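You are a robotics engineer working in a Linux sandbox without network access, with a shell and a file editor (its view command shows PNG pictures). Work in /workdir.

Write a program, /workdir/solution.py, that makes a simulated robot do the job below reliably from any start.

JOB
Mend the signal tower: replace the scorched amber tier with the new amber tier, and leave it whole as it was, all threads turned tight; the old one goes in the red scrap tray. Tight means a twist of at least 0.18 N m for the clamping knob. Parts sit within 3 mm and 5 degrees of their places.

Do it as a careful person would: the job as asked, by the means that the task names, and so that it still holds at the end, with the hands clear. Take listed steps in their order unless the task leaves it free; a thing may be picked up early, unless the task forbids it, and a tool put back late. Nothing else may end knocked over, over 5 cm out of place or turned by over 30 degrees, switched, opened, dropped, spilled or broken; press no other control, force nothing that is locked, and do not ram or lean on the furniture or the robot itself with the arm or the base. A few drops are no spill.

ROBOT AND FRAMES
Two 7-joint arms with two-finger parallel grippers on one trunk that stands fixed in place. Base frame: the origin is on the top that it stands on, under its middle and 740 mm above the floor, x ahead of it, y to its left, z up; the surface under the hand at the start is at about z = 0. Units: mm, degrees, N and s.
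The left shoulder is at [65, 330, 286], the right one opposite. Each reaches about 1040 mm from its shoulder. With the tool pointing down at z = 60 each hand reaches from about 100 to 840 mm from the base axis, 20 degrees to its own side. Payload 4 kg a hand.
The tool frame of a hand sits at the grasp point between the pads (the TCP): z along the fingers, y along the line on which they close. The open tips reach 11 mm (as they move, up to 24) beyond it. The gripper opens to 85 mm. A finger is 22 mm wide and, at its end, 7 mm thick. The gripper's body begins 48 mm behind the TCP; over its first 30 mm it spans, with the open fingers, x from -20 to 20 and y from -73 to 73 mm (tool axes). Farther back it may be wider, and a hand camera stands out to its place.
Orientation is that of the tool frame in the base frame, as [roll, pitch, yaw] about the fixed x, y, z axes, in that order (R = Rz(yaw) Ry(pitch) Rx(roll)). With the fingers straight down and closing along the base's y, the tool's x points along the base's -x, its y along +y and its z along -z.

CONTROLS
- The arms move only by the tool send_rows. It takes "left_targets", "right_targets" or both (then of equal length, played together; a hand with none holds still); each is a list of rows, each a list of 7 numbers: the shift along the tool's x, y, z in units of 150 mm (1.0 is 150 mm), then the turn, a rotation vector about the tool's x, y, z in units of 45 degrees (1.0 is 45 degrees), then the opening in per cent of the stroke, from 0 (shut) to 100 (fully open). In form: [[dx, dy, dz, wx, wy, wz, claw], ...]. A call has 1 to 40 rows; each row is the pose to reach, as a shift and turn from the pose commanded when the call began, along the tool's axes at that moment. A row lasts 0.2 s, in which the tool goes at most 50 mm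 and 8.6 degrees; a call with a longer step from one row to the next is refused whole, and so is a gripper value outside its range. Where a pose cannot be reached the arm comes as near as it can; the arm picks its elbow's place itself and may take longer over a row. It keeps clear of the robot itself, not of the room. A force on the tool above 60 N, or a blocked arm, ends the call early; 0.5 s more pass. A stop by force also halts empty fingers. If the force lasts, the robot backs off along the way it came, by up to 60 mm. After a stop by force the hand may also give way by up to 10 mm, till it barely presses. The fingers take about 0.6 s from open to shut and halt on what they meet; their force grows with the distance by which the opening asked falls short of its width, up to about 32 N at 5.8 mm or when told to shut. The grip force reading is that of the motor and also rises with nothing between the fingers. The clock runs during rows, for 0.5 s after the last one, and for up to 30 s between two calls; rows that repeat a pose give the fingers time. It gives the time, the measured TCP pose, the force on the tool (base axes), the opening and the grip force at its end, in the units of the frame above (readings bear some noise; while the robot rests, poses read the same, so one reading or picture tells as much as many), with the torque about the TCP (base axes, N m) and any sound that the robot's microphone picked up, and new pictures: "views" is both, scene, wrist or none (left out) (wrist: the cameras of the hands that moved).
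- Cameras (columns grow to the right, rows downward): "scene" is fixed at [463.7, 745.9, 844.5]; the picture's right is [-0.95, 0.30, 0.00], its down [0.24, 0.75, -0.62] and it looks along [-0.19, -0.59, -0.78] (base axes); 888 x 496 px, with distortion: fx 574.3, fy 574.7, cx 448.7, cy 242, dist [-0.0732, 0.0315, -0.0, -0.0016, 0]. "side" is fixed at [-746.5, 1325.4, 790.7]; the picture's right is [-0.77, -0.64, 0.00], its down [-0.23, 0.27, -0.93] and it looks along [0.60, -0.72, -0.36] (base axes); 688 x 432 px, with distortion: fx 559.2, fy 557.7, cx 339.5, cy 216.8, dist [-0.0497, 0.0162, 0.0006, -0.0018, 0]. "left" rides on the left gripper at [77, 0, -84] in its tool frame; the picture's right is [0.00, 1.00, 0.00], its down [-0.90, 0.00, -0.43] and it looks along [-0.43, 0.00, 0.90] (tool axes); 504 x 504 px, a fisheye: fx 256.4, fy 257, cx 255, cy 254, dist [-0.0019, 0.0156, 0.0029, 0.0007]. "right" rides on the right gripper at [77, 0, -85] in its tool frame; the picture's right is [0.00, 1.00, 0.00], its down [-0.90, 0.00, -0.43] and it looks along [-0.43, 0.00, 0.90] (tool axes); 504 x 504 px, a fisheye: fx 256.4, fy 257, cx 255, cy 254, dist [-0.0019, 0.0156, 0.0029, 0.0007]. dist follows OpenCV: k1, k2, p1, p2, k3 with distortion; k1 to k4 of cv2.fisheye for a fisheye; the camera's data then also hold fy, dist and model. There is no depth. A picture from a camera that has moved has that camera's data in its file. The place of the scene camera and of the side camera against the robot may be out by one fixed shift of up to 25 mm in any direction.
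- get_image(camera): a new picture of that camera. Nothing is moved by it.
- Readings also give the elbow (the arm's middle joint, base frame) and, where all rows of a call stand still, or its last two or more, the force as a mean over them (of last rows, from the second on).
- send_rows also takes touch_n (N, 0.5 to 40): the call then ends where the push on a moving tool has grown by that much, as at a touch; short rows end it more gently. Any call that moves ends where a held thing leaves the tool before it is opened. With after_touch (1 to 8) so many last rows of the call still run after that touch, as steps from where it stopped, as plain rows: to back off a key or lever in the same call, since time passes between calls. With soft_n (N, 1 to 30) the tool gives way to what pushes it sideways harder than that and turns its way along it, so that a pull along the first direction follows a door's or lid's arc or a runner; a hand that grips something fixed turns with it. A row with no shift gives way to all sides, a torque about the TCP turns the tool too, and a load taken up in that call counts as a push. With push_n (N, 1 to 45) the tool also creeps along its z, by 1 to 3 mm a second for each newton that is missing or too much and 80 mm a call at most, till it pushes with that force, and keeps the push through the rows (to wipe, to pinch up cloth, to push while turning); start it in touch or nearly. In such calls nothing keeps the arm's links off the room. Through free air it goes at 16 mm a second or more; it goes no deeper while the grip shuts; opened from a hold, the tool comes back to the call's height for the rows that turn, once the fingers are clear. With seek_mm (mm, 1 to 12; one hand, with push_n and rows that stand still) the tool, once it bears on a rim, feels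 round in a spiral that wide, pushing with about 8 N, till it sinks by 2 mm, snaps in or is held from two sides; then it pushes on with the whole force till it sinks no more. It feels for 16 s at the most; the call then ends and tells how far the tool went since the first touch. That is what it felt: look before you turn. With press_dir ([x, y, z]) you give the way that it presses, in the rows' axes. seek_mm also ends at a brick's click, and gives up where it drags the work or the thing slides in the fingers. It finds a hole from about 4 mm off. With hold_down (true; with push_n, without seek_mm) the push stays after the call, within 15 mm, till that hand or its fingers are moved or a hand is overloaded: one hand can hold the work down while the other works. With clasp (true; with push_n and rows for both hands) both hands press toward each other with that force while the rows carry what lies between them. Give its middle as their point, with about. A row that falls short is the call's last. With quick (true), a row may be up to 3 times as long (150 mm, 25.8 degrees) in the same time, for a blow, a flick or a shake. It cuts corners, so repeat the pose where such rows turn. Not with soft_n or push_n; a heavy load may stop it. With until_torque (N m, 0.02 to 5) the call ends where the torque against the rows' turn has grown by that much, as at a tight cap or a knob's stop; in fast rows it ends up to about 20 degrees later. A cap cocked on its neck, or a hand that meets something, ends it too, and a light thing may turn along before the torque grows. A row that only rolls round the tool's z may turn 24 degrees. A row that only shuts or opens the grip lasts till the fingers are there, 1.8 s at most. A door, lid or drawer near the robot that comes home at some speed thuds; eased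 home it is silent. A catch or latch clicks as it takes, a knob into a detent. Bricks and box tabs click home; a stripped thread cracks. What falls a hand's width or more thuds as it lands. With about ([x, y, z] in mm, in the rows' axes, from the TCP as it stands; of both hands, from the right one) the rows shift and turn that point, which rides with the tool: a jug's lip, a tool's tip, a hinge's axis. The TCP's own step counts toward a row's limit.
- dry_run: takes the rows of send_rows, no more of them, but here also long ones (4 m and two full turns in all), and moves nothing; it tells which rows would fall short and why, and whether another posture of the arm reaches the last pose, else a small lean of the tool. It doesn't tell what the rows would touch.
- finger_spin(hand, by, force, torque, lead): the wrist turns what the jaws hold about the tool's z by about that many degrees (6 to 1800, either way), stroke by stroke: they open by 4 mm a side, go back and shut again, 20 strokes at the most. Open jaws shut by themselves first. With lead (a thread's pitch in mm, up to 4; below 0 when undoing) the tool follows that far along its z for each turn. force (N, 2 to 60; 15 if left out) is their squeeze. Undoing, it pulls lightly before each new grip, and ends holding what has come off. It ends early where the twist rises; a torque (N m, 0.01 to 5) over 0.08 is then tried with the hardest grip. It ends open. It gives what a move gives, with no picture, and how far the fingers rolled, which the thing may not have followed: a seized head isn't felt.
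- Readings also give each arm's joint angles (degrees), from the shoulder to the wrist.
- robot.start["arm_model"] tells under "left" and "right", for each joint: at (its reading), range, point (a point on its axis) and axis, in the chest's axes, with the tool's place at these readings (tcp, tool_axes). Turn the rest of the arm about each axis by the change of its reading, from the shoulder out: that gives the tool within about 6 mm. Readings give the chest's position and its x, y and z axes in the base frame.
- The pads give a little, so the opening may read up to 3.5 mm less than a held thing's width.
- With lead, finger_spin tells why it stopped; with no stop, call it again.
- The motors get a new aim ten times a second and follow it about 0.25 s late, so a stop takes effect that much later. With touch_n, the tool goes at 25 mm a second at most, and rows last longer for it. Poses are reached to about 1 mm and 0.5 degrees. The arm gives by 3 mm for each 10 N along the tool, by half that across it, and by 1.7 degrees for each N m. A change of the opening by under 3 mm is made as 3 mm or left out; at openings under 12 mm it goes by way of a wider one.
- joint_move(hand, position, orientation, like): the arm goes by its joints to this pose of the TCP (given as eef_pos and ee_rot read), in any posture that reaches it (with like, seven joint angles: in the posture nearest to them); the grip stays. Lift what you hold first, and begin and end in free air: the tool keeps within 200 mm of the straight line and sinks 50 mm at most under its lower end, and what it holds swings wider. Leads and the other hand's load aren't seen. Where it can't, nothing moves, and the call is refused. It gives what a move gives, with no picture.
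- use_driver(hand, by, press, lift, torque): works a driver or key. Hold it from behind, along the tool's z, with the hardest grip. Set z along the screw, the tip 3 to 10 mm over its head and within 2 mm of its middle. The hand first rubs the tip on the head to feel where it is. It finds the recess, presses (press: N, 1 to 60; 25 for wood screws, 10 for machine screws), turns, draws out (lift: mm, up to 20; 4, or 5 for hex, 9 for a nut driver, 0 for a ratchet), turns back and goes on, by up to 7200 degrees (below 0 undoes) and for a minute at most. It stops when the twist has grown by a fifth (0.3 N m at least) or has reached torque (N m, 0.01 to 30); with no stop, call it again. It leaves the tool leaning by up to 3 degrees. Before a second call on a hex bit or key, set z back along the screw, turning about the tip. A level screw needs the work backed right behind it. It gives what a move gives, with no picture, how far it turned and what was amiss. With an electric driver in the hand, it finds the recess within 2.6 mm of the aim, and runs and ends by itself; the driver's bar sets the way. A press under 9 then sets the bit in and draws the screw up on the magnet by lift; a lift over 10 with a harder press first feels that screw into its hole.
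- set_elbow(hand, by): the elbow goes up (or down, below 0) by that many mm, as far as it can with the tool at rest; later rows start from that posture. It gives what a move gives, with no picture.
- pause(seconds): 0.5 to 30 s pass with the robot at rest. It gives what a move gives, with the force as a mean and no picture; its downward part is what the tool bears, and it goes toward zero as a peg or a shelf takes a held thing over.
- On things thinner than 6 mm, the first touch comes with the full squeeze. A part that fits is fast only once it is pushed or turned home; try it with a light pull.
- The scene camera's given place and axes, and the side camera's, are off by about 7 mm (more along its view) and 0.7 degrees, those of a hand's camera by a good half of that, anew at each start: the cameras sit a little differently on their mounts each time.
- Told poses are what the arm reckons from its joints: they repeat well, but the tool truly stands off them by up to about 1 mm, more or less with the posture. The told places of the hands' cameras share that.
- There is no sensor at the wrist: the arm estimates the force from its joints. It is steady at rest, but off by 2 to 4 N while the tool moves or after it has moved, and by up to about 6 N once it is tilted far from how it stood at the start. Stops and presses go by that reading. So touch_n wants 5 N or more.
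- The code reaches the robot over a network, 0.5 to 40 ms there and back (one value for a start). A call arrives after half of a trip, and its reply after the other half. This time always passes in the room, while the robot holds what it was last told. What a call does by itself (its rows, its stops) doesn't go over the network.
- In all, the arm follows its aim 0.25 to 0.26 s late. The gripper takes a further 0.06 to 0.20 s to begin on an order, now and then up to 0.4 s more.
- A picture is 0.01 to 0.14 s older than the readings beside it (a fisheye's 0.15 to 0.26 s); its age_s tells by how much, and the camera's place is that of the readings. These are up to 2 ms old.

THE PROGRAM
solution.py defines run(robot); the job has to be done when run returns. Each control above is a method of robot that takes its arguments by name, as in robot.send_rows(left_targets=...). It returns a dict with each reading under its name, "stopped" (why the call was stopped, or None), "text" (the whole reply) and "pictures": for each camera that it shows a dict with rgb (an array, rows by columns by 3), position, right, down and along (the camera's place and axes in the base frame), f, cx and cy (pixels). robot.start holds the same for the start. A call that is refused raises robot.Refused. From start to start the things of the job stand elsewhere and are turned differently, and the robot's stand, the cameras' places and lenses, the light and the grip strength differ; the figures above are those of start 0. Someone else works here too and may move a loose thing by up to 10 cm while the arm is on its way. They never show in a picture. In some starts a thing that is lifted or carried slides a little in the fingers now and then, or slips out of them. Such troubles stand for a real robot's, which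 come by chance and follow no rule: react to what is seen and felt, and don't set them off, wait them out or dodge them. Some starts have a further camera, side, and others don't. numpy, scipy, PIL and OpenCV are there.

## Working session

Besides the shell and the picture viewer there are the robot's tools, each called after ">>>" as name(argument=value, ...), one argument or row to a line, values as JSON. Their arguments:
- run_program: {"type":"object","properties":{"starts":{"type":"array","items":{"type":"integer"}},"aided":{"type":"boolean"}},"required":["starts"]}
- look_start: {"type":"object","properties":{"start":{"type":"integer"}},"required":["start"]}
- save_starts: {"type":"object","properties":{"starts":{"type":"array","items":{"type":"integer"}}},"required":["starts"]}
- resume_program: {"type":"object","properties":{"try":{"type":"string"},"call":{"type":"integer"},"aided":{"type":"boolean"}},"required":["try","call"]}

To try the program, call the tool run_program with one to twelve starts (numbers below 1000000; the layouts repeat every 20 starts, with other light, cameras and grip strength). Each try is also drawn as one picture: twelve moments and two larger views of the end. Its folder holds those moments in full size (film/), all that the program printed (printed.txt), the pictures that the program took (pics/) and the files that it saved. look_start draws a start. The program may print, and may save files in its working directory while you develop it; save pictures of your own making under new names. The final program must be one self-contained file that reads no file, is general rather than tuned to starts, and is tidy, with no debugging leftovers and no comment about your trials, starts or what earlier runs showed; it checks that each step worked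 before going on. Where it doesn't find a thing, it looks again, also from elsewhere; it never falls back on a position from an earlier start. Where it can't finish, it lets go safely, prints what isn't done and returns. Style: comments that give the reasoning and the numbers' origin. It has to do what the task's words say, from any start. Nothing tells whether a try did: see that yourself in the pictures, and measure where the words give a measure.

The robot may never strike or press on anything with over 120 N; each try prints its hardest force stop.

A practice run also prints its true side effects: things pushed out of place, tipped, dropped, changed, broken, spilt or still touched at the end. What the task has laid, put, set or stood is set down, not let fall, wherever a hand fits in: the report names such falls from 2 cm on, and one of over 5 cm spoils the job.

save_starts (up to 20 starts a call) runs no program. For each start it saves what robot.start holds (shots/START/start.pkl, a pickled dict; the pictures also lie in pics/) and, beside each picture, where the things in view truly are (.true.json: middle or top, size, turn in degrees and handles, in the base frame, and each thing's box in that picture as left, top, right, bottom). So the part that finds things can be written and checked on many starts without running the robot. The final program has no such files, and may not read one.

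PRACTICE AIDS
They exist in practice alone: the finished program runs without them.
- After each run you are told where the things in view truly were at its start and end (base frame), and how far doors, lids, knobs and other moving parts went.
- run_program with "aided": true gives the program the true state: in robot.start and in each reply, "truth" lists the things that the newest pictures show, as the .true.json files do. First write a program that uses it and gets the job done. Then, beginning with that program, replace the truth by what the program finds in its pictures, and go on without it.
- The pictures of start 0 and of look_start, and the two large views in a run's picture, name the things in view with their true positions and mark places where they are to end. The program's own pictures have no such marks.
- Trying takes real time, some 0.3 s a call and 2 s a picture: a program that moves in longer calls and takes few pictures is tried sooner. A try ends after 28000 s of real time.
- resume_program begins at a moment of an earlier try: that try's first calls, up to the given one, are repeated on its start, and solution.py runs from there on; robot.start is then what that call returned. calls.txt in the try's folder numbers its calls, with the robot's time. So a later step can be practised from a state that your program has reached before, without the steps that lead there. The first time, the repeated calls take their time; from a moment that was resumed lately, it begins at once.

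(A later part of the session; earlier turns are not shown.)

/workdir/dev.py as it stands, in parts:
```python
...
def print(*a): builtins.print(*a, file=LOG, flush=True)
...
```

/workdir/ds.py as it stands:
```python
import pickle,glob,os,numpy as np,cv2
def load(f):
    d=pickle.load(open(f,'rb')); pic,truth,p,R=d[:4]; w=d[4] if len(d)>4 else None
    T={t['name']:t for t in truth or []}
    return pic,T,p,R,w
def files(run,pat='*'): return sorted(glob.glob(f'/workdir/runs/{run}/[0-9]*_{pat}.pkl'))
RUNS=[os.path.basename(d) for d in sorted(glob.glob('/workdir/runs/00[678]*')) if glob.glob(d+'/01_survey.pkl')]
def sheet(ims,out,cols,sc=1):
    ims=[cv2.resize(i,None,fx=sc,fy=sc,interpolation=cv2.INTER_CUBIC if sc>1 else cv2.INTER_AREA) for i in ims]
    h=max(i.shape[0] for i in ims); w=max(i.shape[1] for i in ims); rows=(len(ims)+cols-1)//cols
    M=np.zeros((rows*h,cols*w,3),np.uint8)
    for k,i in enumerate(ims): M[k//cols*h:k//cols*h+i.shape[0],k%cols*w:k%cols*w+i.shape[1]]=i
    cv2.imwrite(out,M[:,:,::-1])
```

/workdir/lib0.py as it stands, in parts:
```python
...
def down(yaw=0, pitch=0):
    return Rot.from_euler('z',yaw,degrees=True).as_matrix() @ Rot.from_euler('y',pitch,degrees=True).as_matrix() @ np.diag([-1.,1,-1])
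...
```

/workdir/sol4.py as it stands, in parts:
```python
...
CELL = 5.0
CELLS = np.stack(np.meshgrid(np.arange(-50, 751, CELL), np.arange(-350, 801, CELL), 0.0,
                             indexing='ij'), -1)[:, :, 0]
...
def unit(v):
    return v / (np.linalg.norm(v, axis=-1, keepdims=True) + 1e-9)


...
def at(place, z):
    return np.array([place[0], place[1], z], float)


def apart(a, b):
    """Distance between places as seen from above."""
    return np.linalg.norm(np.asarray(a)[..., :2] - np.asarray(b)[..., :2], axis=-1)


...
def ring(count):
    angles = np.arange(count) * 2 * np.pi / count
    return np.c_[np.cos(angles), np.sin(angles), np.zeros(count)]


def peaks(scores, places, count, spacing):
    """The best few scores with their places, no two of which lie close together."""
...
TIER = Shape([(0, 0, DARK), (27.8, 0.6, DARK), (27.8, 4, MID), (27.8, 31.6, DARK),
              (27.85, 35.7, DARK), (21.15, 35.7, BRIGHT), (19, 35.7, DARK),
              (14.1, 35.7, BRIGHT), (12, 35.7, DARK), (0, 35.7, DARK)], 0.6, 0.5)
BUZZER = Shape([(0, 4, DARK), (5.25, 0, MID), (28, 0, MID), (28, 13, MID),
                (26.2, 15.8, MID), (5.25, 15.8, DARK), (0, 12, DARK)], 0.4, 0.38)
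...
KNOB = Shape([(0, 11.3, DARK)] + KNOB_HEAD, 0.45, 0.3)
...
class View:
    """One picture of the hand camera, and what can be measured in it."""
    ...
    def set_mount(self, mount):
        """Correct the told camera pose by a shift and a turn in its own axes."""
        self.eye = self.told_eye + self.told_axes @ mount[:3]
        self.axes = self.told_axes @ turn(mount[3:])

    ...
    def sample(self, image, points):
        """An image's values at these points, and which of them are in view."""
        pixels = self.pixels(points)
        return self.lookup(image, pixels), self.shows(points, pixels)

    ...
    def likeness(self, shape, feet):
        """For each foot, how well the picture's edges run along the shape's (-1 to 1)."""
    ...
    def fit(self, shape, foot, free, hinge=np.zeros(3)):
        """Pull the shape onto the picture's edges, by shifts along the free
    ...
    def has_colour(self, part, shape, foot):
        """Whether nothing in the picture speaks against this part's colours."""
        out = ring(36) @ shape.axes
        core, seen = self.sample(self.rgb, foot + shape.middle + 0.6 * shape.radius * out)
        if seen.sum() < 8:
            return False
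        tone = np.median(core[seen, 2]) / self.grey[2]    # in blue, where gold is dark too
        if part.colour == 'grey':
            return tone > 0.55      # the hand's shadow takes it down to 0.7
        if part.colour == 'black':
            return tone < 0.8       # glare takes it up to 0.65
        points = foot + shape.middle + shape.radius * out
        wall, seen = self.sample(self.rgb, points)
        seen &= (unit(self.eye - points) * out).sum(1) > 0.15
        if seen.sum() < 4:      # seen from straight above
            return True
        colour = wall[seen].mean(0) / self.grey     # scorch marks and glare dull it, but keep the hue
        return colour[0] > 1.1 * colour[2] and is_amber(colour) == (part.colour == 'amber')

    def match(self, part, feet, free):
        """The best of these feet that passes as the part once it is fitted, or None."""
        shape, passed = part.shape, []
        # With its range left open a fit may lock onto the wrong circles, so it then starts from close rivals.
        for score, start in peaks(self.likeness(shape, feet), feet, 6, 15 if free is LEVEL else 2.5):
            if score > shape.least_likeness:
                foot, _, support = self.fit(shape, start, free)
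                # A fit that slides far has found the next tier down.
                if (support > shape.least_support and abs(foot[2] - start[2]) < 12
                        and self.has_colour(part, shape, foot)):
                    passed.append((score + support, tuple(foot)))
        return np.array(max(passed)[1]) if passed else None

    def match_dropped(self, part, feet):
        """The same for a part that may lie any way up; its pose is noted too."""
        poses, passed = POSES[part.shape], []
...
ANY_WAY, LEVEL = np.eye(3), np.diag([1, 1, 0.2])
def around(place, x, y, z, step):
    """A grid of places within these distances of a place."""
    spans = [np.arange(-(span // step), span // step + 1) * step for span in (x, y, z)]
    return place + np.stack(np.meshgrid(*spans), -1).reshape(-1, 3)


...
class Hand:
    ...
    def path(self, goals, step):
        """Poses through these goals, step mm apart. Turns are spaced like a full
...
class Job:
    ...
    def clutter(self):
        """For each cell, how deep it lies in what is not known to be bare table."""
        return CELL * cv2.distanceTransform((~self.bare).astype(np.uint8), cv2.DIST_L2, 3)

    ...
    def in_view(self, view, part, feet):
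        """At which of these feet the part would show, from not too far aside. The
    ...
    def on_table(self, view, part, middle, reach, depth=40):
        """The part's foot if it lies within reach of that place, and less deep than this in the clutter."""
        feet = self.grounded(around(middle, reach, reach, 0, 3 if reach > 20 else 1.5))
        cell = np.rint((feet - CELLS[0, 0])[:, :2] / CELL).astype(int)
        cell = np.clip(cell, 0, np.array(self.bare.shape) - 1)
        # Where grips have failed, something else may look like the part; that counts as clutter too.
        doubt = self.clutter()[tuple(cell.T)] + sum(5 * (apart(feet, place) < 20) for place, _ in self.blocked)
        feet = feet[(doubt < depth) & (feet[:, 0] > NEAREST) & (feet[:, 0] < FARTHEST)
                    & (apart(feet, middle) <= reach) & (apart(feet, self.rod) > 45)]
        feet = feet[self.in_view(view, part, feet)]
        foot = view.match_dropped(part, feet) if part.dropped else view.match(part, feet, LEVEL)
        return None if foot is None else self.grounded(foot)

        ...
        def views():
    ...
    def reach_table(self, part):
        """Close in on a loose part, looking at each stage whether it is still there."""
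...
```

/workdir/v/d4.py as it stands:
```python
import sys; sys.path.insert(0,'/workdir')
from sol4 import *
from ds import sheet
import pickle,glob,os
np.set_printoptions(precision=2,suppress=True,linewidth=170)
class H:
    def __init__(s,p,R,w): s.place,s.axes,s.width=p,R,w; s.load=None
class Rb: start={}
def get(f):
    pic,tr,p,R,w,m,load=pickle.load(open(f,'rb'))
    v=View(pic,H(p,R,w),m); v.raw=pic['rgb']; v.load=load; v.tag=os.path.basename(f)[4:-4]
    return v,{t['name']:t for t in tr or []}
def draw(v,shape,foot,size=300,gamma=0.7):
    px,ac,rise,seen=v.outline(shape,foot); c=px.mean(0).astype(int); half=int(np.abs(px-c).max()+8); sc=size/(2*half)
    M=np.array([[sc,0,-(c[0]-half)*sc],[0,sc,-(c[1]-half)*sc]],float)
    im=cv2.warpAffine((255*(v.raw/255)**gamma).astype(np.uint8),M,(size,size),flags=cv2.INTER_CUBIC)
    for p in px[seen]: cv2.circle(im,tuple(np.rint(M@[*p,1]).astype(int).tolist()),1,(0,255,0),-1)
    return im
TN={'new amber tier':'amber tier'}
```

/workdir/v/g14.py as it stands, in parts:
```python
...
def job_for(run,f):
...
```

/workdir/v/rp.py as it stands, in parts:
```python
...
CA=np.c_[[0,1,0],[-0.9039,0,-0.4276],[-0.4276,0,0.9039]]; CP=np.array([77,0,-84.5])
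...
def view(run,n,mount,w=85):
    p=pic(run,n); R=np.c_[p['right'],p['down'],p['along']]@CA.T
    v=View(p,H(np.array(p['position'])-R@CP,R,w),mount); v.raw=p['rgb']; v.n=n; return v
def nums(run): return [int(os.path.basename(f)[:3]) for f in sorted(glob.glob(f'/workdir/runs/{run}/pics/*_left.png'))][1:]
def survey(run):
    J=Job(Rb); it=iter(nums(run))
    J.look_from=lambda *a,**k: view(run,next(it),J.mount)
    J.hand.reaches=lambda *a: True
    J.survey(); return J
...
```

```bash
cd /workdir; cp sol4.py v/sol4_045.py; python3 - <<'E'
s=open('sol4.py').read()
def rep(a,b):
    global s
    assert s.count(a)==1,(a,s.count(a))
    s=s.replace(a,b)
i=s.index('        shape, passed = part.shape, []\n'); j=s.index('        return np.array(max(passed)[1]) if passed else None')
s=s[:i]+'''        shape, passed = part.shape, []
        scores = self.likeness(shape, feet)
        # A fit that starts 3 mm off may lock onto a shadow or the wrong
        # circles, so each place is tried from several close rivals.
        nears = [apart(feet, place) < 8 for _, place in peaks(scores, feet, 6, 15)]
        for score, start in (rival for near in nears for rival in peaks(scores[near], feet[near], 6, 2.5)):
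            if score > shape.least_likeness:
                foot, _, support = self.fit(shape, start, free)
                # A fit that slides far has found the next tier down.
                if (support > shape.least_support and abs(foot[2] - start[2]) < 12
                        and self.has_colour(part, shape, foot)):
                    passed.append((score + support, tuple(foot)))
'''+s[j:]
open('sol4.py','w').write(s)
E
cd v; cat > g30.py <<'E'
# near looks and first views of upright parts on the table: miss rate old vs new, tone
from d4 import *
import importlib.util,random,re
from multiprocessing import Pool
cv2.setNumThreads(1)
sp=importlib.util.spec_from_file_location('old','/workdir/v/sol4_045.py'); O=importlib.util.module_from_spec(sp); sp.loader.exec_module(O)
J=Job(Rb); JO=O.Job(Rb)
def one(f):
    pic,tr,p,R,w,m,load=pickle.load(open(f,'rb'))[:7]
    if load or not tr: return []
    out=[]; rng=np.random.default_rng(abs(hash(f))%9999)
    TR={t['name']:t for t in tr}
    for part,po in zip(J.parts,JO.parts):
        t=TR.get(TN.get(part.name,part.name))
        if not t or t['tilt']>1 or t['centre'][2]>25 or apart(t['centre'],p)>(6 if p[2]<200 else 15): continue
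        c=at(t['centre'],4*(t['centre'][2]-part.shape.height/2>2.5))
        v=View(pic,H(p,R,w),m); vo=O.View(pic,H(p,R,w),m)
        a=b=0;N=4
        for k in range(N):
            mm=m+rng.normal(size=6)*[.5,.5,1,.1,.1,.1]; v.set_mount(mm); vo.set_mount(mm)
            feet=around(c+rng.normal(size=3)*[2,2,0],18,18,0,1.5 if p[2]<200 else 3)
            r=v.match(part,feet,LEVEL); ro=vo.match(po,feet,LEVEL)
            a+=r is None or apart(r,c)>4; b+=ro is None or apart(ro,c)>4
        v.set_mount(m); foot,_,sup=v.fit(part.shape,c,LEVEL); sc=v.likeness(part.shape,around(foot,1.5,1.5,0,1.5)).max()
        core,seen=v.sample(v.rgb,foot+part.shape.middle+0.6*part.shape.radius*ring(36))
        out.append((f[14:],part.name,p[2],a,b,sc,sup,np.median(core[seen,2])/v.grey[2] if seen.any() else -1))
    return out
if __name__=='__main__':
    F=sorted(glob.glob('/workdir/runs/04[1234]*/*reach_table.pkl')+glob.glob('/workdir/runs/04[34]*/*views.pkl'))
    with Pool(2) as Q: R=sum(Q.map(one,F,8),[])
    pickle.dump(R,open('g30.pkl','wb'))
    for n in ('clamping knob','buzzer','red tier','new amber tier','scorched amber tier'):
        for lo,hi in ((0,50),(50,150),(150,500)):
            G=np.array([r[3:] for r in R if r[1]==n and lo<r[2]<=hi])
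            if len(G): print(n[:8],hi,len(G),'miss new',G[:,0].sum(),'old',G[:,1].sum(),'score',np.percentile(G[:,2],[0,5,50]),'sup',np.percentile(G[:,3],[0,5,50]),'tone',np.percentile(G[:,4],[0,5,50,95,100]))
    for r in R:
        if r[3]: print(r[0],r[1],np.array(r[2:]))
E
time timeout 570 python3 g30.py
```

```text
clamping 50 41 miss new 0.0 old 0.0 score [0.54 0.62 0.66] sup [0.42 0.42 0.48] tone [0.15 0.16 0.28 0.36 0.38]
clamping 150 63 miss new 1.0 old 1.0 score [0.65 0.69 0.76] sup [0.5  0.53 0.61] tone [0.25 0.25 0.32 0.41 0.5 ]
clamping 500 58 miss new 1.0 old 1.0 score [0.8  0.86 0.91] sup [0.59 0.64 0.7 ] tone [0.31 0.32 0.36 0.39 0.39]
buzzer 50 44 miss new 0.0 old 0.0 score [0.58 0.58 0.62] sup [0.27 0.56 0.66] tone [0.67 0.69 0.8  1.14 1.24]
buzzer 150 66 miss new 0.0 old 0.0 score [0.65 0.67 0.72] sup [0.62 0.65 0.71] tone [0.95 0.98 1.02 1.16 1.19]
buzzer 500 53 miss new 0.0 old 0.0 score [0.77 0.78 0.83] sup [0.54 0.55 0.62] tone [0.99 1.02 1.07 1.14 1.15]
red tier 50 55 miss new 0.0 old 0.0 score [0.88 0.9  0.92] sup [0.83 0.85 0.9 ] tone [0.12 0.14 0.19 0.34 0.44]
red tier 150 71 miss new 0.0 old 0.0 score [0.88 0.9  0.93] sup [0.8  0.85 0.89] tone [0.16 0.19 0.25 0.42 0.6 ]
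red tier 500 49 miss new 0.0 old 0.0 score [0.86 0.87 0.89] sup [0.76 0.79 0.9 ] tone [0.28 0.29 0.31 0.35 0.37]
new ambe 50 46 miss new 0.0 old 0.0 score [0.88 0.9  0.95] sup [0.9  0.92 0.99] tone [0.2  0.21 0.26 0.3  0.32]
new ambe 150 58 miss new 0.0 old 0.0 score [0.9  0.93 0.95] sup [0.96 0.98 1.  ] tone [0.17 0.18 0.22 0.26 0.27]
new ambe 500 25 miss new 0.0 old 0.0 score [0.85 0.85 0.91] sup [0.85 0.91 0.99] tone [0.27 0.28 0.31 0.36 0.4 ]
scorched 150 5 miss new 0.0 old 0.0 score [0.93 0.93 0.95] sup [0.95 0.96 1.  ] tone [0.19 0.19 0.23 0.33 0.36]
scorched 500 24 miss new 0.0 old 0.0 score [0.85 0.86 0.89] sup [0.87 0.89 0.94] tone [0.29 0.3  0.38 0.4  0.4 ]
043_start60518/062_views.pkl clamping knob [225.8    1.     1.     0.92   0.67   0.33]
043_start60518/063_reach_table.pkl clamping knob [87.2   1.    1.    0.73  0.57  0.26]
real	3m58.422s
user	7m34.979s
sys	0m8.611s
```

```bash
cd /workdir/v; cat > g31.py <<'E'
from rp import *
import importlib.util
from multiprocessing import Pool
cv2.setNumThreads(1)
sp=importlib.util.spec_from_file_location('old','/workdir/v/sol4_045.py'); O=importlib.util.module_from_spec(sp); sp.loader.exec_module(O)
JO=O.Job(Rb)
def one(run):
    try: J=survey(run)
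    except Exception as e: return [(run,repr(e))]
    out=[]; rng=np.random.default_rng(1)
    for n in nums(run):
        if n<240: continue
        p=pic(run,n); R=np.c_[p['right'],p['down'],p['along']]@CA.T; t=np.array(p['position'])-R@CP
        if t[2]>100 or apart(t,J.rod)<50: continue
        v=view(run,n,J.mount,52); c=at(t,0)
        if v.likeness(BUZZER,around(c,3,3,0,1.5)).max()>0.5 or v.likeness(TIER,around(c,3,3,0,1.5)).max()>0.6: continue
        if v.likeness(KNOB,around(c,3,3,0,1.5)).max()<0.45: continue
        vo=O.View(p,H(t,R,52),J.mount); a=b=0
        for k in range(10):
            mm=J.mount+rng.normal(size=6)*[.5,.5,1,.1,.1,.1]; v.set_mount(mm); vo.set_mount(mm)
            feet=around(c+rng.normal(size=3)*[1,1,0],18,18,0,1.5)
            a+=v.match(J.knob,feet,LEVEL) is None; b+=vo.match(JO.knob,feet,LEVEL) is None
        v.set_mount(J.mount); foot,_,sup=v.fit(KNOB,c,LEVEL)
        out_=ring(36); core,seen=v.sample(v.rgb,foot+KNOB.middle+0.6*16*out_)
        pts=foot+KNOB.middle+16*out_; wall,s2=v.sample(v.rgb,pts); s2&=(unit(v.eye-pts)*out_).sum(1)>0.15
        out.append((run,n,round(t[2]),a,b,round(sup,2),round(float(np.median(core[seen,2])/v.grey[2]),2),round(float(np.median(wall[s2,2])/v.grey[2]),2) if s2.any() else -1))
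    return out
if __name__=='__main__':
    runs=[os.path.basename(r) for r in sorted(glob.glob('/workdir/runs/045*')+glob.glob('/workdir/runs/02[78]*'))]
    with Pool(2) as Q: R=sum(Q.map(one,runs,1),[])
    print(len(R))
    for r in R:
        if len(r)<4 or r[3] or r[4] or r[6]>0.5: print(*r)
    G=np.array([r[2:] for r in R if len(r)>3]); print(np.percentile(G[:,3:],[0,5,50,95,100],axis=0))
E
time timeout 570 python3 g31.py
```

```text
78
045_start70011 285 87 0 0 0.73 0.66 0.26
045_start70011 288 27 8 8 0.61 0.82 0.26
045_start70011 487 87 0 0 0.75 0.59 0.28
045_start70011 491 28 0 0 0.57 0.66 0.25
[[0.39 0.17 0.15]
 [0.44 0.18 0.18]
 [0.56 0.33 0.26]
 [0.7  0.44 0.31]
 [0.75 0.82 0.34]]
real	3m51.159s
user	7m14.375s
sys	0m11.054s
```

```bash
cd /workdir; python3 - <<'E'
s=open('sol4.py').read()
def rep(a,b):
    global s
    assert s.count(a)==1,(a,s.count(a))
    s=s.replace(a,b)
i=s.index("        if part.colour == 'black':\n            return tone < 0.8"); j=s.index("        return colour[0] > 1.1 * colour[2] and is_amber")
s=s[:i]+'''        points = foot + shape.middle + shape.radius * out
        wall, seen = self.sample(self.rgb, points)
        seen &= (unit(self.eye - points) * out).sum(1) > 0.15
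        if seen.sum() < 4:      # seen from straight above
            return part.colour != 'black' or tone < 0.8
        colour = wall[seen].mean(0) / self.grey
        if part.colour == 'black':      # glare can make its top nearly as bright as the table, but not its wall
            return tone < 0.8 or colour[2] < 0.5
        # Scorch marks and glare dull a tier's wall, but keep its hue.
'''+s[j:]
rep("""        # Where grips have failed, something else may look like the part; that counts as clutter too.
        doubt = self.clutter()[tuple(cell.T)] + sum(5 * (apart(feet, place) < 20) for place, _ in self.blocked)
""","""        doubt = self.clutter()[tuple(cell.T)]
        if part.dropped:    # among its many poses one may fit something else, so failed grips raise the doubt
            doubt += sum(5 * (apart(feet, place) < 20) for place, _ in self.blocked)
""")
open('sol4.py','w').write(s)
E
sed -n '/def has_colour/,/def match_dropped/p' sol4.py
cd v; cat > g32.py <<'E'
from rp import *
import importlib.util
sp=importlib.util.spec_from_file_location('old','/workdir/v/sol4_045.py'); O=importlib.util.module_from_spec(sp); sp.loader.exec_module(O)
JO=O.Job(Rb); ims=[]
for run,ns in (('045_start70009',(272,284,287)),('045_start70011',(273,288))):
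    J=survey(run); rng=np.random.default_rng(2)
    for n in ns:
        p=pic(run,n); v=view(run,n,J.mount,52); c=at(v.tool,0); vo=O.View(p,H(v.tool,v.tool_axes,52),J.mount); a=b=0; F=[]
        for k in range(60):
            mm=J.mount+rng.normal(size=6)*[.7,.7,1.5,.15,.15,.15]; v.set_mount(mm); vo.set_mount(mm)
            feet=around(c+rng.normal(size=3)*[1,1,0],18,18,0,1.5)
            r=v.match(J.knob,feet,LEVEL); a+=r is None; b+=vo.match(JO.knob,feet,LEVEL) is None
            if r is not None: F.append(r)
        print(run,n,'misses of 60: new',a,'old',b,np.mean(F,0),np.std(F,0))
E
python3 g32.py
```

```text
    def has_colour(self, part, shape, foot):
        """Whether nothing in the picture speaks against this part's colours."""
        out = ring(36) @ shape.axes
        core, seen = self.sample(self.rgb, foot + shape.middle + 0.6 * shape.radius * out)
        if seen.sum() < 8:
            return False
        tone = np.median(core[seen, 2]) / self.grey[2]    # in blue, where gold is dark too
        if part.colour == 'grey':
            return tone > 0.55      # the hand's shadow takes it down to 0.7
        points = foot + shape.middle + shape.radius * out
        wall, seen = self.sample(self.rgb, points)
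        seen &= (unit(self.eye - points) * out).sum(1) > 0.15
        if seen.sum() < 4:      # seen from straight above
            return part.colour != 'black' or tone < 0.8
        colour = wall[seen].mean(0) / self.grey
        if part.colour == 'black':      # glare can make its top nearly as bright as the table, but not its wall
            return tone < 0.8 or colour[2] < 0.5
        # Scorch marks and glare dull a tier's wall, but keep its hue.
        return colour[0] > 1.1 * colour[2] and is_amber(colour) == (part.colour == 'amber')

    def match(self, part, feet, free):
        """The best of these feet that passes as the part once it is fitted, or None."""
        shape, passed = part.shape, []
        scores = self.likeness(shape, feet)
        # A fit that starts 3 mm off may lock onto a shadow or the wrong
        # circles, so each place is tried from several close rivals.
        nears = [apart(feet, place) < 8 for _, place in peaks(scores, feet, 6, 15)]
        for score, start in (rival for near in nears for rival in peaks(scores[near], feet[near], 6, 2.5)):
            if score > shape.least_likeness:
                foot, _, support = self.fit(shape, start, free)
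                # A fit that slides far has found the next tier down.
                if (support > shape.least_support and abs(foot[2] - start[2]) < 12
                        and self.has_colour(part, shape, foot)):
                    passed.append((score + support, tuple(foot)))
        return np.array(max(passed)[1]) if passed else None

    def match_dropped(self, part, feet):
045_start70009 272 misses of 60: new 0 old 0 [290.55  55.47   0.35] [0.84 0.83 0.19]
045_start70009 284 misses of 60: new 0 old 0 [290.49  55.06   0.37] [0.84 0.81 0.19]
045_start70009 287 misses of 60: new 0 old 0 [290.91  55.41   0.09] [0.77 0.85 0.46]
045_start70011 273 misses of 60: new 0 old 0 [304.74  51.     0.3 ] [0.85 0.86 0.24]
045_start70011 288 misses of 60: new 0 old 57 [304.58  50.35   0.1 ] [0.76 0.8  0.47]
```

```bash
cd /workdir/v; sed -i 's/vo.match(JO.knob,feet,LEVEL)/vo.match(JO.knob,feet,O.LEVEL)/' g32.py; python3 g32.py
cat > g33.py <<'E'
# wide upright searches: true / false rates, old vs new
from d4 import *
import importlib.util,random,re,time
from multiprocessing import Pool
cv2.setNumThreads(1)
sp=importlib.util.spec_from_file_location('old','/workdir/v/sol4_045.py'); O=importlib.util.module_from_spec(sp); sp.loader.exec_module(O)
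JO=O.Job(Rb)
exec(open('g14.py').read().split('def job_for')[1].split('def cands')[0].join(['def job_for','']))
def one(f):
    run=os.path.dirname(f); J,TR=job_for(run,f); v,tr=get(f)
    if v.load or v.tool[2]<200: return []
    pic,tr,p,R,w,m,load=pickle.load(open(f,'rb'))[:7]; vo=O.View(pic,H(p,R,w),m); out=[]
    for part,po in zip(J.parts,JO.parts):
        t=TR.get(TN.get(part.name,part.name))
        if not t or part is J.old: continue
        got=[]; real=View.match
        v.match=lambda part,feet,free: got.append(feet)
        J.on_table(v,part,v.tool,450,40); feet=got[0]
        c=t['centre']; vis=c[2]<25 and t['tilt']<2 and bool(J.in_view(v,part,at(c,0))) and apart(feet,c).min()<3
        far=feet[apart(feet,c)>45]
        t0=time.process_time(); a=real(v,part,far,LEVEL); t1=time.process_time(); b=vo.match(po,far,O.LEVEL)
        nr=feet[apart(feet,c)<45]
        ta=tb=None
        if vis: ta=real(v,part,nr,LEVEL); tb=vo.match(po,nr,O.LEVEL)
        out.append((f[14:],part.name,vis,a,b,ta is not None and apart(ta,c)<8,tb is not None and apart(tb,c)<8,t1-t0))
    return out
if __name__=='__main__':
    F=sorted(glob.glob('/workdir/runs/04[1234]*/*views.pkl')); random.seed(0); random.shuffle(F); F=F[:110]
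    with Pool(2) as Q: R=sum(Q.map(one,F,2),[])
    for n in ('clamping knob','buzzer','red tier','new amber tier'):
        G=[r for r in R if r[1]==n]
        print(n,len(G),'false new',sum(r[3] is not None for r in G),'old',sum(r[4] is not None for r in G),'visible',sum(r[2] for r in G),'found new',sum(r[5] for r in G),'old',sum(r[6] for r in G),'max s %.1f'%max(r[7] for r in G))
    for r in R:
        if r[3] is not None: print(r[0],r[1],r[3],r[4])
E
time timeout 480 python3 g33.py
```

```text
045_start70009 272 misses of 60: new 0 old 8 [290.55  55.47   0.35] [0.84 0.83 0.19]
045_start70009 284 misses of 60: new 0 old 5 [290.49  55.06   0.37] [0.84 0.81 0.19]
045_start70009 287 misses of 60: new 0 old 0 [290.91  55.41   0.09] [0.77 0.85 0.46]
045_start70011 273 misses of 60: new 0 old 3 [304.74  51.     0.3 ] [0.85 0.86 0.24]
045_start70011 288 misses of 60: new 0 old 60 [304.58  50.35   0.1 ] [0.76 0.8  0.47]
real	8m0.012s
user	0m0.732s
sys	0m0.085s
```

```bash
cd /workdir/v; pkill -f g33.py; sed -i 's/F=F\[:110\]/F=F[:60]/' g33.py; time timeout 575 python3 g33.py
```

```text
clamping knob 60 false new 45 old 42 visible 40 found new 40 old 39 max s 1.0
buzzer 60 false new 23 old 13 visible 25 found new 25 old 25 max s 1.3
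red tier 60 false new 0 old 0 visible 12 found new 12 old 11 max s 2.4
new amber tier 60 false new 0 old 0 visible 32 found new 31 old 31 max s 2.6
042_start60515/040_views.pkl clamping knob [486.26 412.63  -0.02] None
042_start60515/040_views.pkl buzzer [593.4   97.01  -0.01] None
043_start60604/008_views.pkl clamping knob [485.59 322.66  -0.05] [485.59 322.66  -0.05]
043_start60604/008_views.pkl buzzer [537.03 102.17  -0.04] None
041_start60405/044_views.pkl clamping knob [539.79  86.35  -0.04] [543.1   85.23  -0.06]
041_start60405/044_views.pkl buzzer [540.91 190.64  -0.07] None
043_start60402/022_views.pkl clamping knob [528.85 160.5    0.03] [528.85 160.5    0.03]
043_start60402/022_views.pkl buzzer [285.14  71.17   0.06] None
041_start60409/040_views.pkl clamping knob [116.92 316.7    0.03] [116.92 316.7    0.03]
041_start60409/040_views.pkl buzzer [ 94.08 327.17  -0.04] None
042_start60513/012_views.pkl clamping knob [305.19 322.64   4.04] [ 350.09 -253.4     0.22]
043_start60606/012_views.pkl clamping knob [423.72 305.8    3.98] [423.72 305.8    3.98]
041_start60403/130_views.pkl clamping knob [380.06 463.17   4.15] [380.06 463.17   4.15]
044_start60718/043_views.pkl clamping knob [110.08 314.5   -0.07] [110.3  315.79  -0.09]
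044_start60718/043_views.pkl buzzer [ 88.43 319.83  -0.04] [ 88.43 319.83  -0.04]
041_start60409/021_views.pkl clamping knob [122.11 310.29  -0.06] [121.54 310.7   -0.13]
044_start60718/025_views.pkl clamping knob [257.11 336.07   0.02] [257.11 336.07   0.02]
044_start60718/025_views.pkl buzzer [494.68 311.87   0.01] [494.68 311.87   0.01]
042_start60511/035_views.pkl clamping knob [317.83 299.59   0.  ] [317.83 299.59   0.  ]
043_start60606/008_views.pkl clamping knob [554.8  131.5   -0.02] [554.8  131.5   -0.02]
043_start60606/008_views.pkl buzzer [552.18 235.39   0.03] None
043_start60608/057_views.pkl clamping knob [520.54 154.46   0.08] [520.54 154.46   0.08]
041_start60403/079_views.pkl clamping knob [583.41 347.76  -0.03] [583.41 347.76  -0.03]
041_start60403/079_views.pkl buzzer [602.74 367.24  -0.03] [602.74 367.24  -0.03]
042_start60519/012_views.pkl clamping knob [553.22 268.59   0.1 ] [553.22 268.59   0.1 ]
043_start60610/037_views.pkl clamping knob [399.59 225.65  -0.01] [399.59 225.65  -0.01]
041_start60400/021_views.pkl clamping knob [116.98 309.91  -0.01] [116.98 309.91  -0.01]
044_start60702/024_views.pkl clamping knob [528.56 159.73   0.  ] [528.56 159.73   0.  ]
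041_start60409/059_views.pkl clamping knob [120.69 310.15  -0.09] [120.69 310.15  -0.09]
042_start60511/049_views.pkl clamping knob [552.94 156.76  -0.03] [552.94 156.76  -0.03]
042_start60511/049_views.pkl buzzer [555.63 160.58  -0.03] [564.68 150.73   0.12]
041_start60401/025_views.pkl clamping knob [121.21 317.68  -0.  ] [121.21 317.68  -0.  ]
041_start60401/065_views.pkl buzzer [535.7  305.84   0.09] [536.58 306.83   0.02]
042_start60513/035_views.pkl clamping knob [572.92  30.52   0.02] None
042_start60513/035_views.pkl buzzer [579.69 136.4   -0.01] None
042_start60519/047_views.pkl clamping knob [ 236.21 -160.98    0.04] [ 236.01 -160.14    0.11]
044_start60713/022_views.pkl clamping knob [598.28 220.94  -0.01] [598.28 220.94  -0.01]
044_start60713/022_views.pkl buzzer [577.48 132.15  -0.08] None
044_start60713/026_views.pkl clamping knob [572.51  35.72   0.04] [572.51  35.72   0.04]
043_start60518/042_views.pkl clamping knob [290.66 -74.01  -0.08] [291.24 -73.14   0.07]
041_start60404/033_views.pkl clamping knob [511.14 246.9    0.05] [503.28 243.64  -0.05]
044_start60700/037_views.pkl clamping knob [425.44 341.85   0.16] [424.92 341.98   0.21]
042_start60511/023_views.pkl clamping knob [553.17 157.63  -0.03] [552.24 156.91   0.06]
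042_start60511/023_views.pkl buzzer [558.81 169.41   0.07] [557.24 168.3    0.05]
044_start60700/012_views.pkl clamping knob [114.96 314.79  -0.11] [114.96 314.79  -0.11]
044_start60700/012_views.pkl buzzer [ 91.78 319.81  -0.17] [245.97  57.68  -0.02]
044_start60717/026_views.pkl buzzer [542.67 396.68  -0.  ] [542.67 396.68  -0.  ]
041_start60404/012_views.pkl clamping knob [500.51 241.66   0.04] [501.63 242.69  -0.05]
041_start60409/020_views.pkl clamping knob [538.17 130.88   0.08] [518.68 327.55   0.02]
043_start60604/051_views.pkl buzzer [545.61 100.97  -0.17] None
043_start60603/022_views.pkl clamping knob [594.69 255.46  -0.02] [595.13 259.9   -0.04]
043_start60603/022_views.pkl buzzer [594.42 363.35   0.06] None
044_start60715/017_views.pkl clamping knob [534.67 224.47  -0.12] [532.08 223.64   0.02]
044_start60715/017_views.pkl buzzer [537.71 236.19   0.01] [537.71 236.19   0.01]
043_start60518/034_views.pkl buzzer [532.75 262.34   0.02] [533.38 261.83  -0.02]
044_start60715/012_views.pkl clamping knob [534.86 235.65   0.1 ] [534.86 235.65   0.1 ]
044_start60718/052_views.pkl clamping knob [302.33 520.53   4.14] [304.38 518.12   4.08]
044_start60700/020_views.pkl clamping knob [481.07 336.67  -0.05] [481.07 336.67  -0.05]
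041_start60411/017_views.pkl clamping knob [549.62 157.8    0.08] [548.62 156.82   0.04]
041_start60411/017_views.pkl buzzer [555.44 154.19  -0.04] [555.44 154.19  -0.04]
042_start60518/049_views.pkl clamping knob [475.76 -94.04   0.01] [475.76 -94.04   0.01]
043_start60302/061_views.pkl clamping knob [544.84 245.19   0.03] [544.84 245.19   0.03]
042_start60519/034_views.pkl clamping knob [557.32 263.8   -0.  ] [385.73 342.38   3.99]
042_start60519/034_views.pkl buzzer [560.54 133.5   -0.01] [560.54 133.5   -0.01]
042_start60512/026_views.pkl clamping knob [561.81 443.64  -0.  ] None
041_start60405/020_views.pkl clamping knob [548.1   84.66   0.01] [549.25  80.83   0.05]
041_start60405/020_views.pkl buzzer [275.06  49.35   0.05] [275.06  49.35   0.05]
043_start60609/027_views.pkl clamping knob [114.98 314.87   0.11] [113.82 312.73   0.05]
real	5m24.892s
user	9m51.093s
sys	0m29.966s
```

```bash
cd /workdir/v; cat > g34.py <<'E'
from d4 import *
import random,re,time
from multiprocessing import Pool
cv2.setNumThreads(1)
exec(open('g14.py').read().split('def job_for')[1].split('def cands')[0].join(['def job_for','']))
def cand(v,part,feet):
    shape=part.shape; scores=v.likeness(shape,feet); out=[]
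    for _,place in peaks(scores,feet,6,15):
        near=apart(feet,place)<8; b=[]
        for score,start in peaks(scores[near],feet[near],6,2.5):
            if score>shape.least_likeness:
                foot,_,sup=v.fit(shape,start,LEVEL)
                if sup>shape.least_support and v.has_colour(part,shape,foot): b.append((score+sup,score,sup,*foot[:2]))
        if b: out.append(max(b))
    return out
def one(f):
    run=os.path.dirname(f); J,TR=job_for(run,f); v,tr=get(f)
    if v.tool[2]<200: return []
    v.load and setattr(J.hand,'load',[p for p in J.parts if p.name==v.load][0]); out=[]
    for part in (J.knob,J.buzzer):
        t=TR.get(part.name)
        if not t or part is J.hand.load: continue
        got=[]; v.match=lambda part,feet,free: got.append(feet)
        J.on_table(v,part,v.tool,450,40); feet=got[0]
        c=t['centre']; vis=c[2]<25 and t['tilt']<2 and bool(J.in_view(v,part,at(c,0))) and apart(feet,c).min()<3
        C=cand(v,part,feet); T=[x for x in C if apart(x[3:],c)<8]
        cl=J.clutter()
        if vis: out.append((f[14:],part.name,1,*(max(T) if T else (0,0,0,*c[:2])),apart(v.eye,c),v.tool[2]))
        for x in C:
            if apart(x[3:],c)>40:
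                cell=np.clip(np.rint((np.array(x[3:])-CELLS[0,0,:2])/CELL).astype(int),0,np.array(cl.shape)-1)
                other=min(apart(x[3:],u['centre']) for k,u in TR.items() if 'tier' in k or k in('buzzer','clamping knob'))
                out.append((f[14:],part.name,0,*x,cl[tuple(cell)],other))
    return out
if __name__=='__main__':
    F=sorted(glob.glob('/workdir/runs/04[1234]*/*views.pkl')); random.seed(1); random.shuffle(F); F=F[:210]
    with Pool(2) as Q: R=sum(Q.map(one,F,2),[])
    pickle.dump(R,open('g34.pkl','wb'))
E
time timeout 575 python3 g34.py; python3 - <<'E'
import pickle,numpy as np
np.set_printoptions(precision=2,suppress=True,linewidth=170)
R=pickle.load(open('g34.pkl','rb'))
for n in ('clamping knob','buzzer'):
    T=np.array([r[3:] for r in R if r[1]==n and r[2]]); F=np.array([r[3:] for r in R if r[1]==n and not r[2]])
    print(n,len(T),len(F)); print('true lowest'); print(T[np.argsort(T[:,0])[:10]])
    print('false all',np.percentile(F[:,:3],[50,90,99,100],axis=0)); G=F[F[:,5]<10]; print('false on bare',len(G)); print(G[np.argsort(-G[:,0])[:14]])
E
```

```text
clamping knob 115 206
true lowest
[[  1.34   0.79   0.55 440.85  54.34 114.58 225.  ]
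 [  1.37   0.69   0.68 408.4   94.1  221.3  265.  ]
 [  1.39   0.72   0.67 414.67  47.32 294.33 225.  ]
 [  1.4    0.73   0.67 414.78  47.64 294.7  225.  ]
 [  1.4    0.74   0.67 408.17  94.33 221.38 224.4 ]
 [  1.4    0.78   0.62 414.72  47.96 215.18 225.  ]
 [  1.41   0.73   0.69 299.81  50.94 212.22 224.4 ]
 [  1.42   0.76   0.66 408.37  94.23 221.35 264.6 ]
 [  1.42   0.75   0.67 424.74  48.6  279.75 225.  ]
 [  1.42   0.77   0.65 390.44 113.33  73.91 224.5 ]]
false all [[0.88 0.48 0.4 ]
 [1.   0.54 0.5 ]
 [1.21 0.7  0.57]
 [1.39 0.72 0.69]]
false on bare 62
[[  1.21   0.7    0.51 309.16 350.73   0.   133.01]
 [  1.1    0.6    0.51 311.6  297.39   0.    90.73]
 [  1.07   0.52   0.54 126.78 308.89   6.85 157.13]
 [  1.06   0.53   0.53 374.07 493.76   0.    74.79]
 [  1.05   0.51   0.54 364.27 494.16   0.    73.84]
 [  1.03   0.48   0.55 132.93 317.12   4.78 148.97]
 [  1.     0.48   0.52 350.28 498.4    0.    71.14]
 [  1.     0.5    0.5  214.41 -81.95   0.    78.48]
 [  0.99   0.59   0.4  317.69 499.6    0.    83.17]
 [  0.98   0.5    0.48 263.   105.4    0.    34.65]
 [  0.96   0.48   0.49 124.54 294.41   0.   213.64]
 [  0.96   0.56   0.4  303.77 320.56   0.   141.35]
 [  0.96   0.48   0.48 209.95   7.54   0.    95.18]
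 [  0.95   0.48   0.48 308.57 306.02   0.   137.17]]
buzzer 77 85
true lowest
[[  0.99   0.5    0.48 212.9   17.99 281.28 225.  ]
 [  1.06   0.51   0.55 212.94  18.38 281.22 225.1 ]
 [  1.17   0.58   0.59 313.63  45.52 215.88 224.7 ]
 [  1.19   0.61   0.58 416.03  80.67 186.05 224.  ]
 [  1.22   0.65   0.57 339.07  -4.87 267.97 225.1 ]
 [  1.24   0.69   0.55 338.58  -5.82 268.32 225.  ]
 [  1.28   0.67   0.61 380.8  -44.56 301.57 225.1 ]
 [  1.31   0.75   0.56 315.34  92.78  66.35 225.8 ]
 [  1.32   0.69   0.63 239.81  89.39  98.26 225.  ]
 [  1.32   0.71   0.62 243.36  29.44 261.28 225.2 ]]
false all [[0.89 0.46 0.4 ]
 [1.06 0.63 0.47]
 [1.11 0.7  0.5 ]
 [1.11 0.71 0.53]]
false on bare 8
[[  0.95   0.49   0.46  89.88 321.12   4.78 261.37]
 [  0.92   0.46   0.46 237.36  48.24   0.    30.85]
 [  0.89   0.48   0.41  90.29 322.67   0.   135.95]
 [  0.82   0.43   0.39 278.28  81.79   0.    32.73]
 [  0.82   0.4    0.42  86.09 301.6    4.78 244.35]
 [  0.81   0.41   0.4   99.4  322.98   9.55 126.88]
 [  0.81   0.42   0.39  84.75 323.36   4.78 283.41]
 [  0.8    0.41   0.39 481.89 501.57   0.   134.45]]
real	3m24.156s
user	6m9.966s
sys	0m30.877s
```

```bash
cd /workdir; python3 - <<'E'
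s=open('sol4.py').read()
def rep(a,b):
    global s
    assert s.count(a)==1,(a,s.count(a))
    s=s.replace(a,b)
rep("""        doubt = self.clutter()[tuple(cell.T)]
        if part.dropped:    # among its many poses one may fit something else, so failed grips raise the doubt
            doubt += sum(5 * (apart(feet, place) < 20) for place, _ in self.blocked)
""","""        # Where grips have failed, something else may look like the part; that counts as clutter too.
        doubt = self.clutter()[tuple(cell.T)] + sum(5 * (apart(feet, place) < 20) for place, _ in self.blocked)
""")
rep("""        foot = view.match_dropped(part, feet) if part.dropped else view.match(part, feet, LEVEL)
""","""        # A wide area holds look-alikes. Their likeness and support add up to about 1, a part's to 1.2 or more.
        foot = (view.match_dropped(part, feet) if part.dropped
                else view.match(part, feet, LEVEL, least_sum=1.15 * (reach > 20)))
""")
rep("    def match(self, part, feet, free):","    def match(self, part, feet, free, least_sum=0.0):")
rep("""                if (support > shape.least_support and abs(foot[2] - start[2]) < 12
                        and self.has_colour(part, shape, foot)):
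""","""                if (support > shape.least_support and score + support > least_sum
                        and abs(foot[2] - start[2]) < 12 and self.has_colour(part, shape, foot)):
""")
open('sol4.py','w').write(s)
import pickle,numpy as np
np.set_printoptions(precision=2,suppress=True,linewidth=170)
R=pickle.load(open('v/g34.pkl','rb'))
for n in ('clamping knob','buzzer'):
    T=np.array([r[3:] for r in R if r[1]==n and r[2]]); print(n,'high views',T[T[:,-1]>300][:,[0,1,2,5]])
E
cd v; cat > g35.py <<'E'
# the lookout views of 70011, in which the knob stands at (305, 51)
from rp import *
run='045_start70011'; J=survey(run)
for p in (J.buzzer,J.red,J.new): p.foot=at(J.rod,p.seat)
J.old.foot=at(J.tray.middle,4); J.knob.foot=np.array([305.,51,0])
for n in (294,297,301,343,347,352,356,360,364,433,444):
    v=view(run,n,J.mount); print(n,np.round(v.tool),bool(J.in_view(v,J.knob,J.knob.foot)),J.on_table(v,J.knob,J.knob.foot,450,10),J.on_table(v,J.knob,J.knob.foot,450,40))
E
python3 g35.py
```

```text
clamping knob high views []
buzzer high views []
294 [305.  52. 225.] True [305.79  51.61   0.  ] [305.79  51.61   0.  ]
297 [366. 181. 265.] True [306.47  50.4    0.  ] [306.47  50.4    0.  ]
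301 [366. 180. 265.] True [304.32  51.95   0.  ] [304.32  51.95   0.  ]
343 [340. 170. 379.] True [304.03  52.78   0.  ] [304.03  52.78   0.  ]
347 [340. 299. 381.] True [304.01  54.57   0.  ] [304.01  54.57   0.  ]
352 [340.  22. 379.] True [303.97  52.24   0.  ] [303.97  52.24   0.  ]
356 [400. 438. 381.] True None None
360 [201. -79. 381.] True [304.15  51.98   0.  ] [304.15  51.98   0.  ]
364 [459. -99. 380.] True [304.16  51.87   0.  ] [304.16  51.87   0.  ]
433 [401. 438. 379.] False None None
444 [305. 420. 225.] False None None
```

```bash
cd /workdir; awk 'length>118{print FILENAME":"FNR": "length}' sol4.py; cp sol4.py v/sol4_046.py; cp sol4.py solution.py; python3 -c "import solution"
```

```text
(no output)
```

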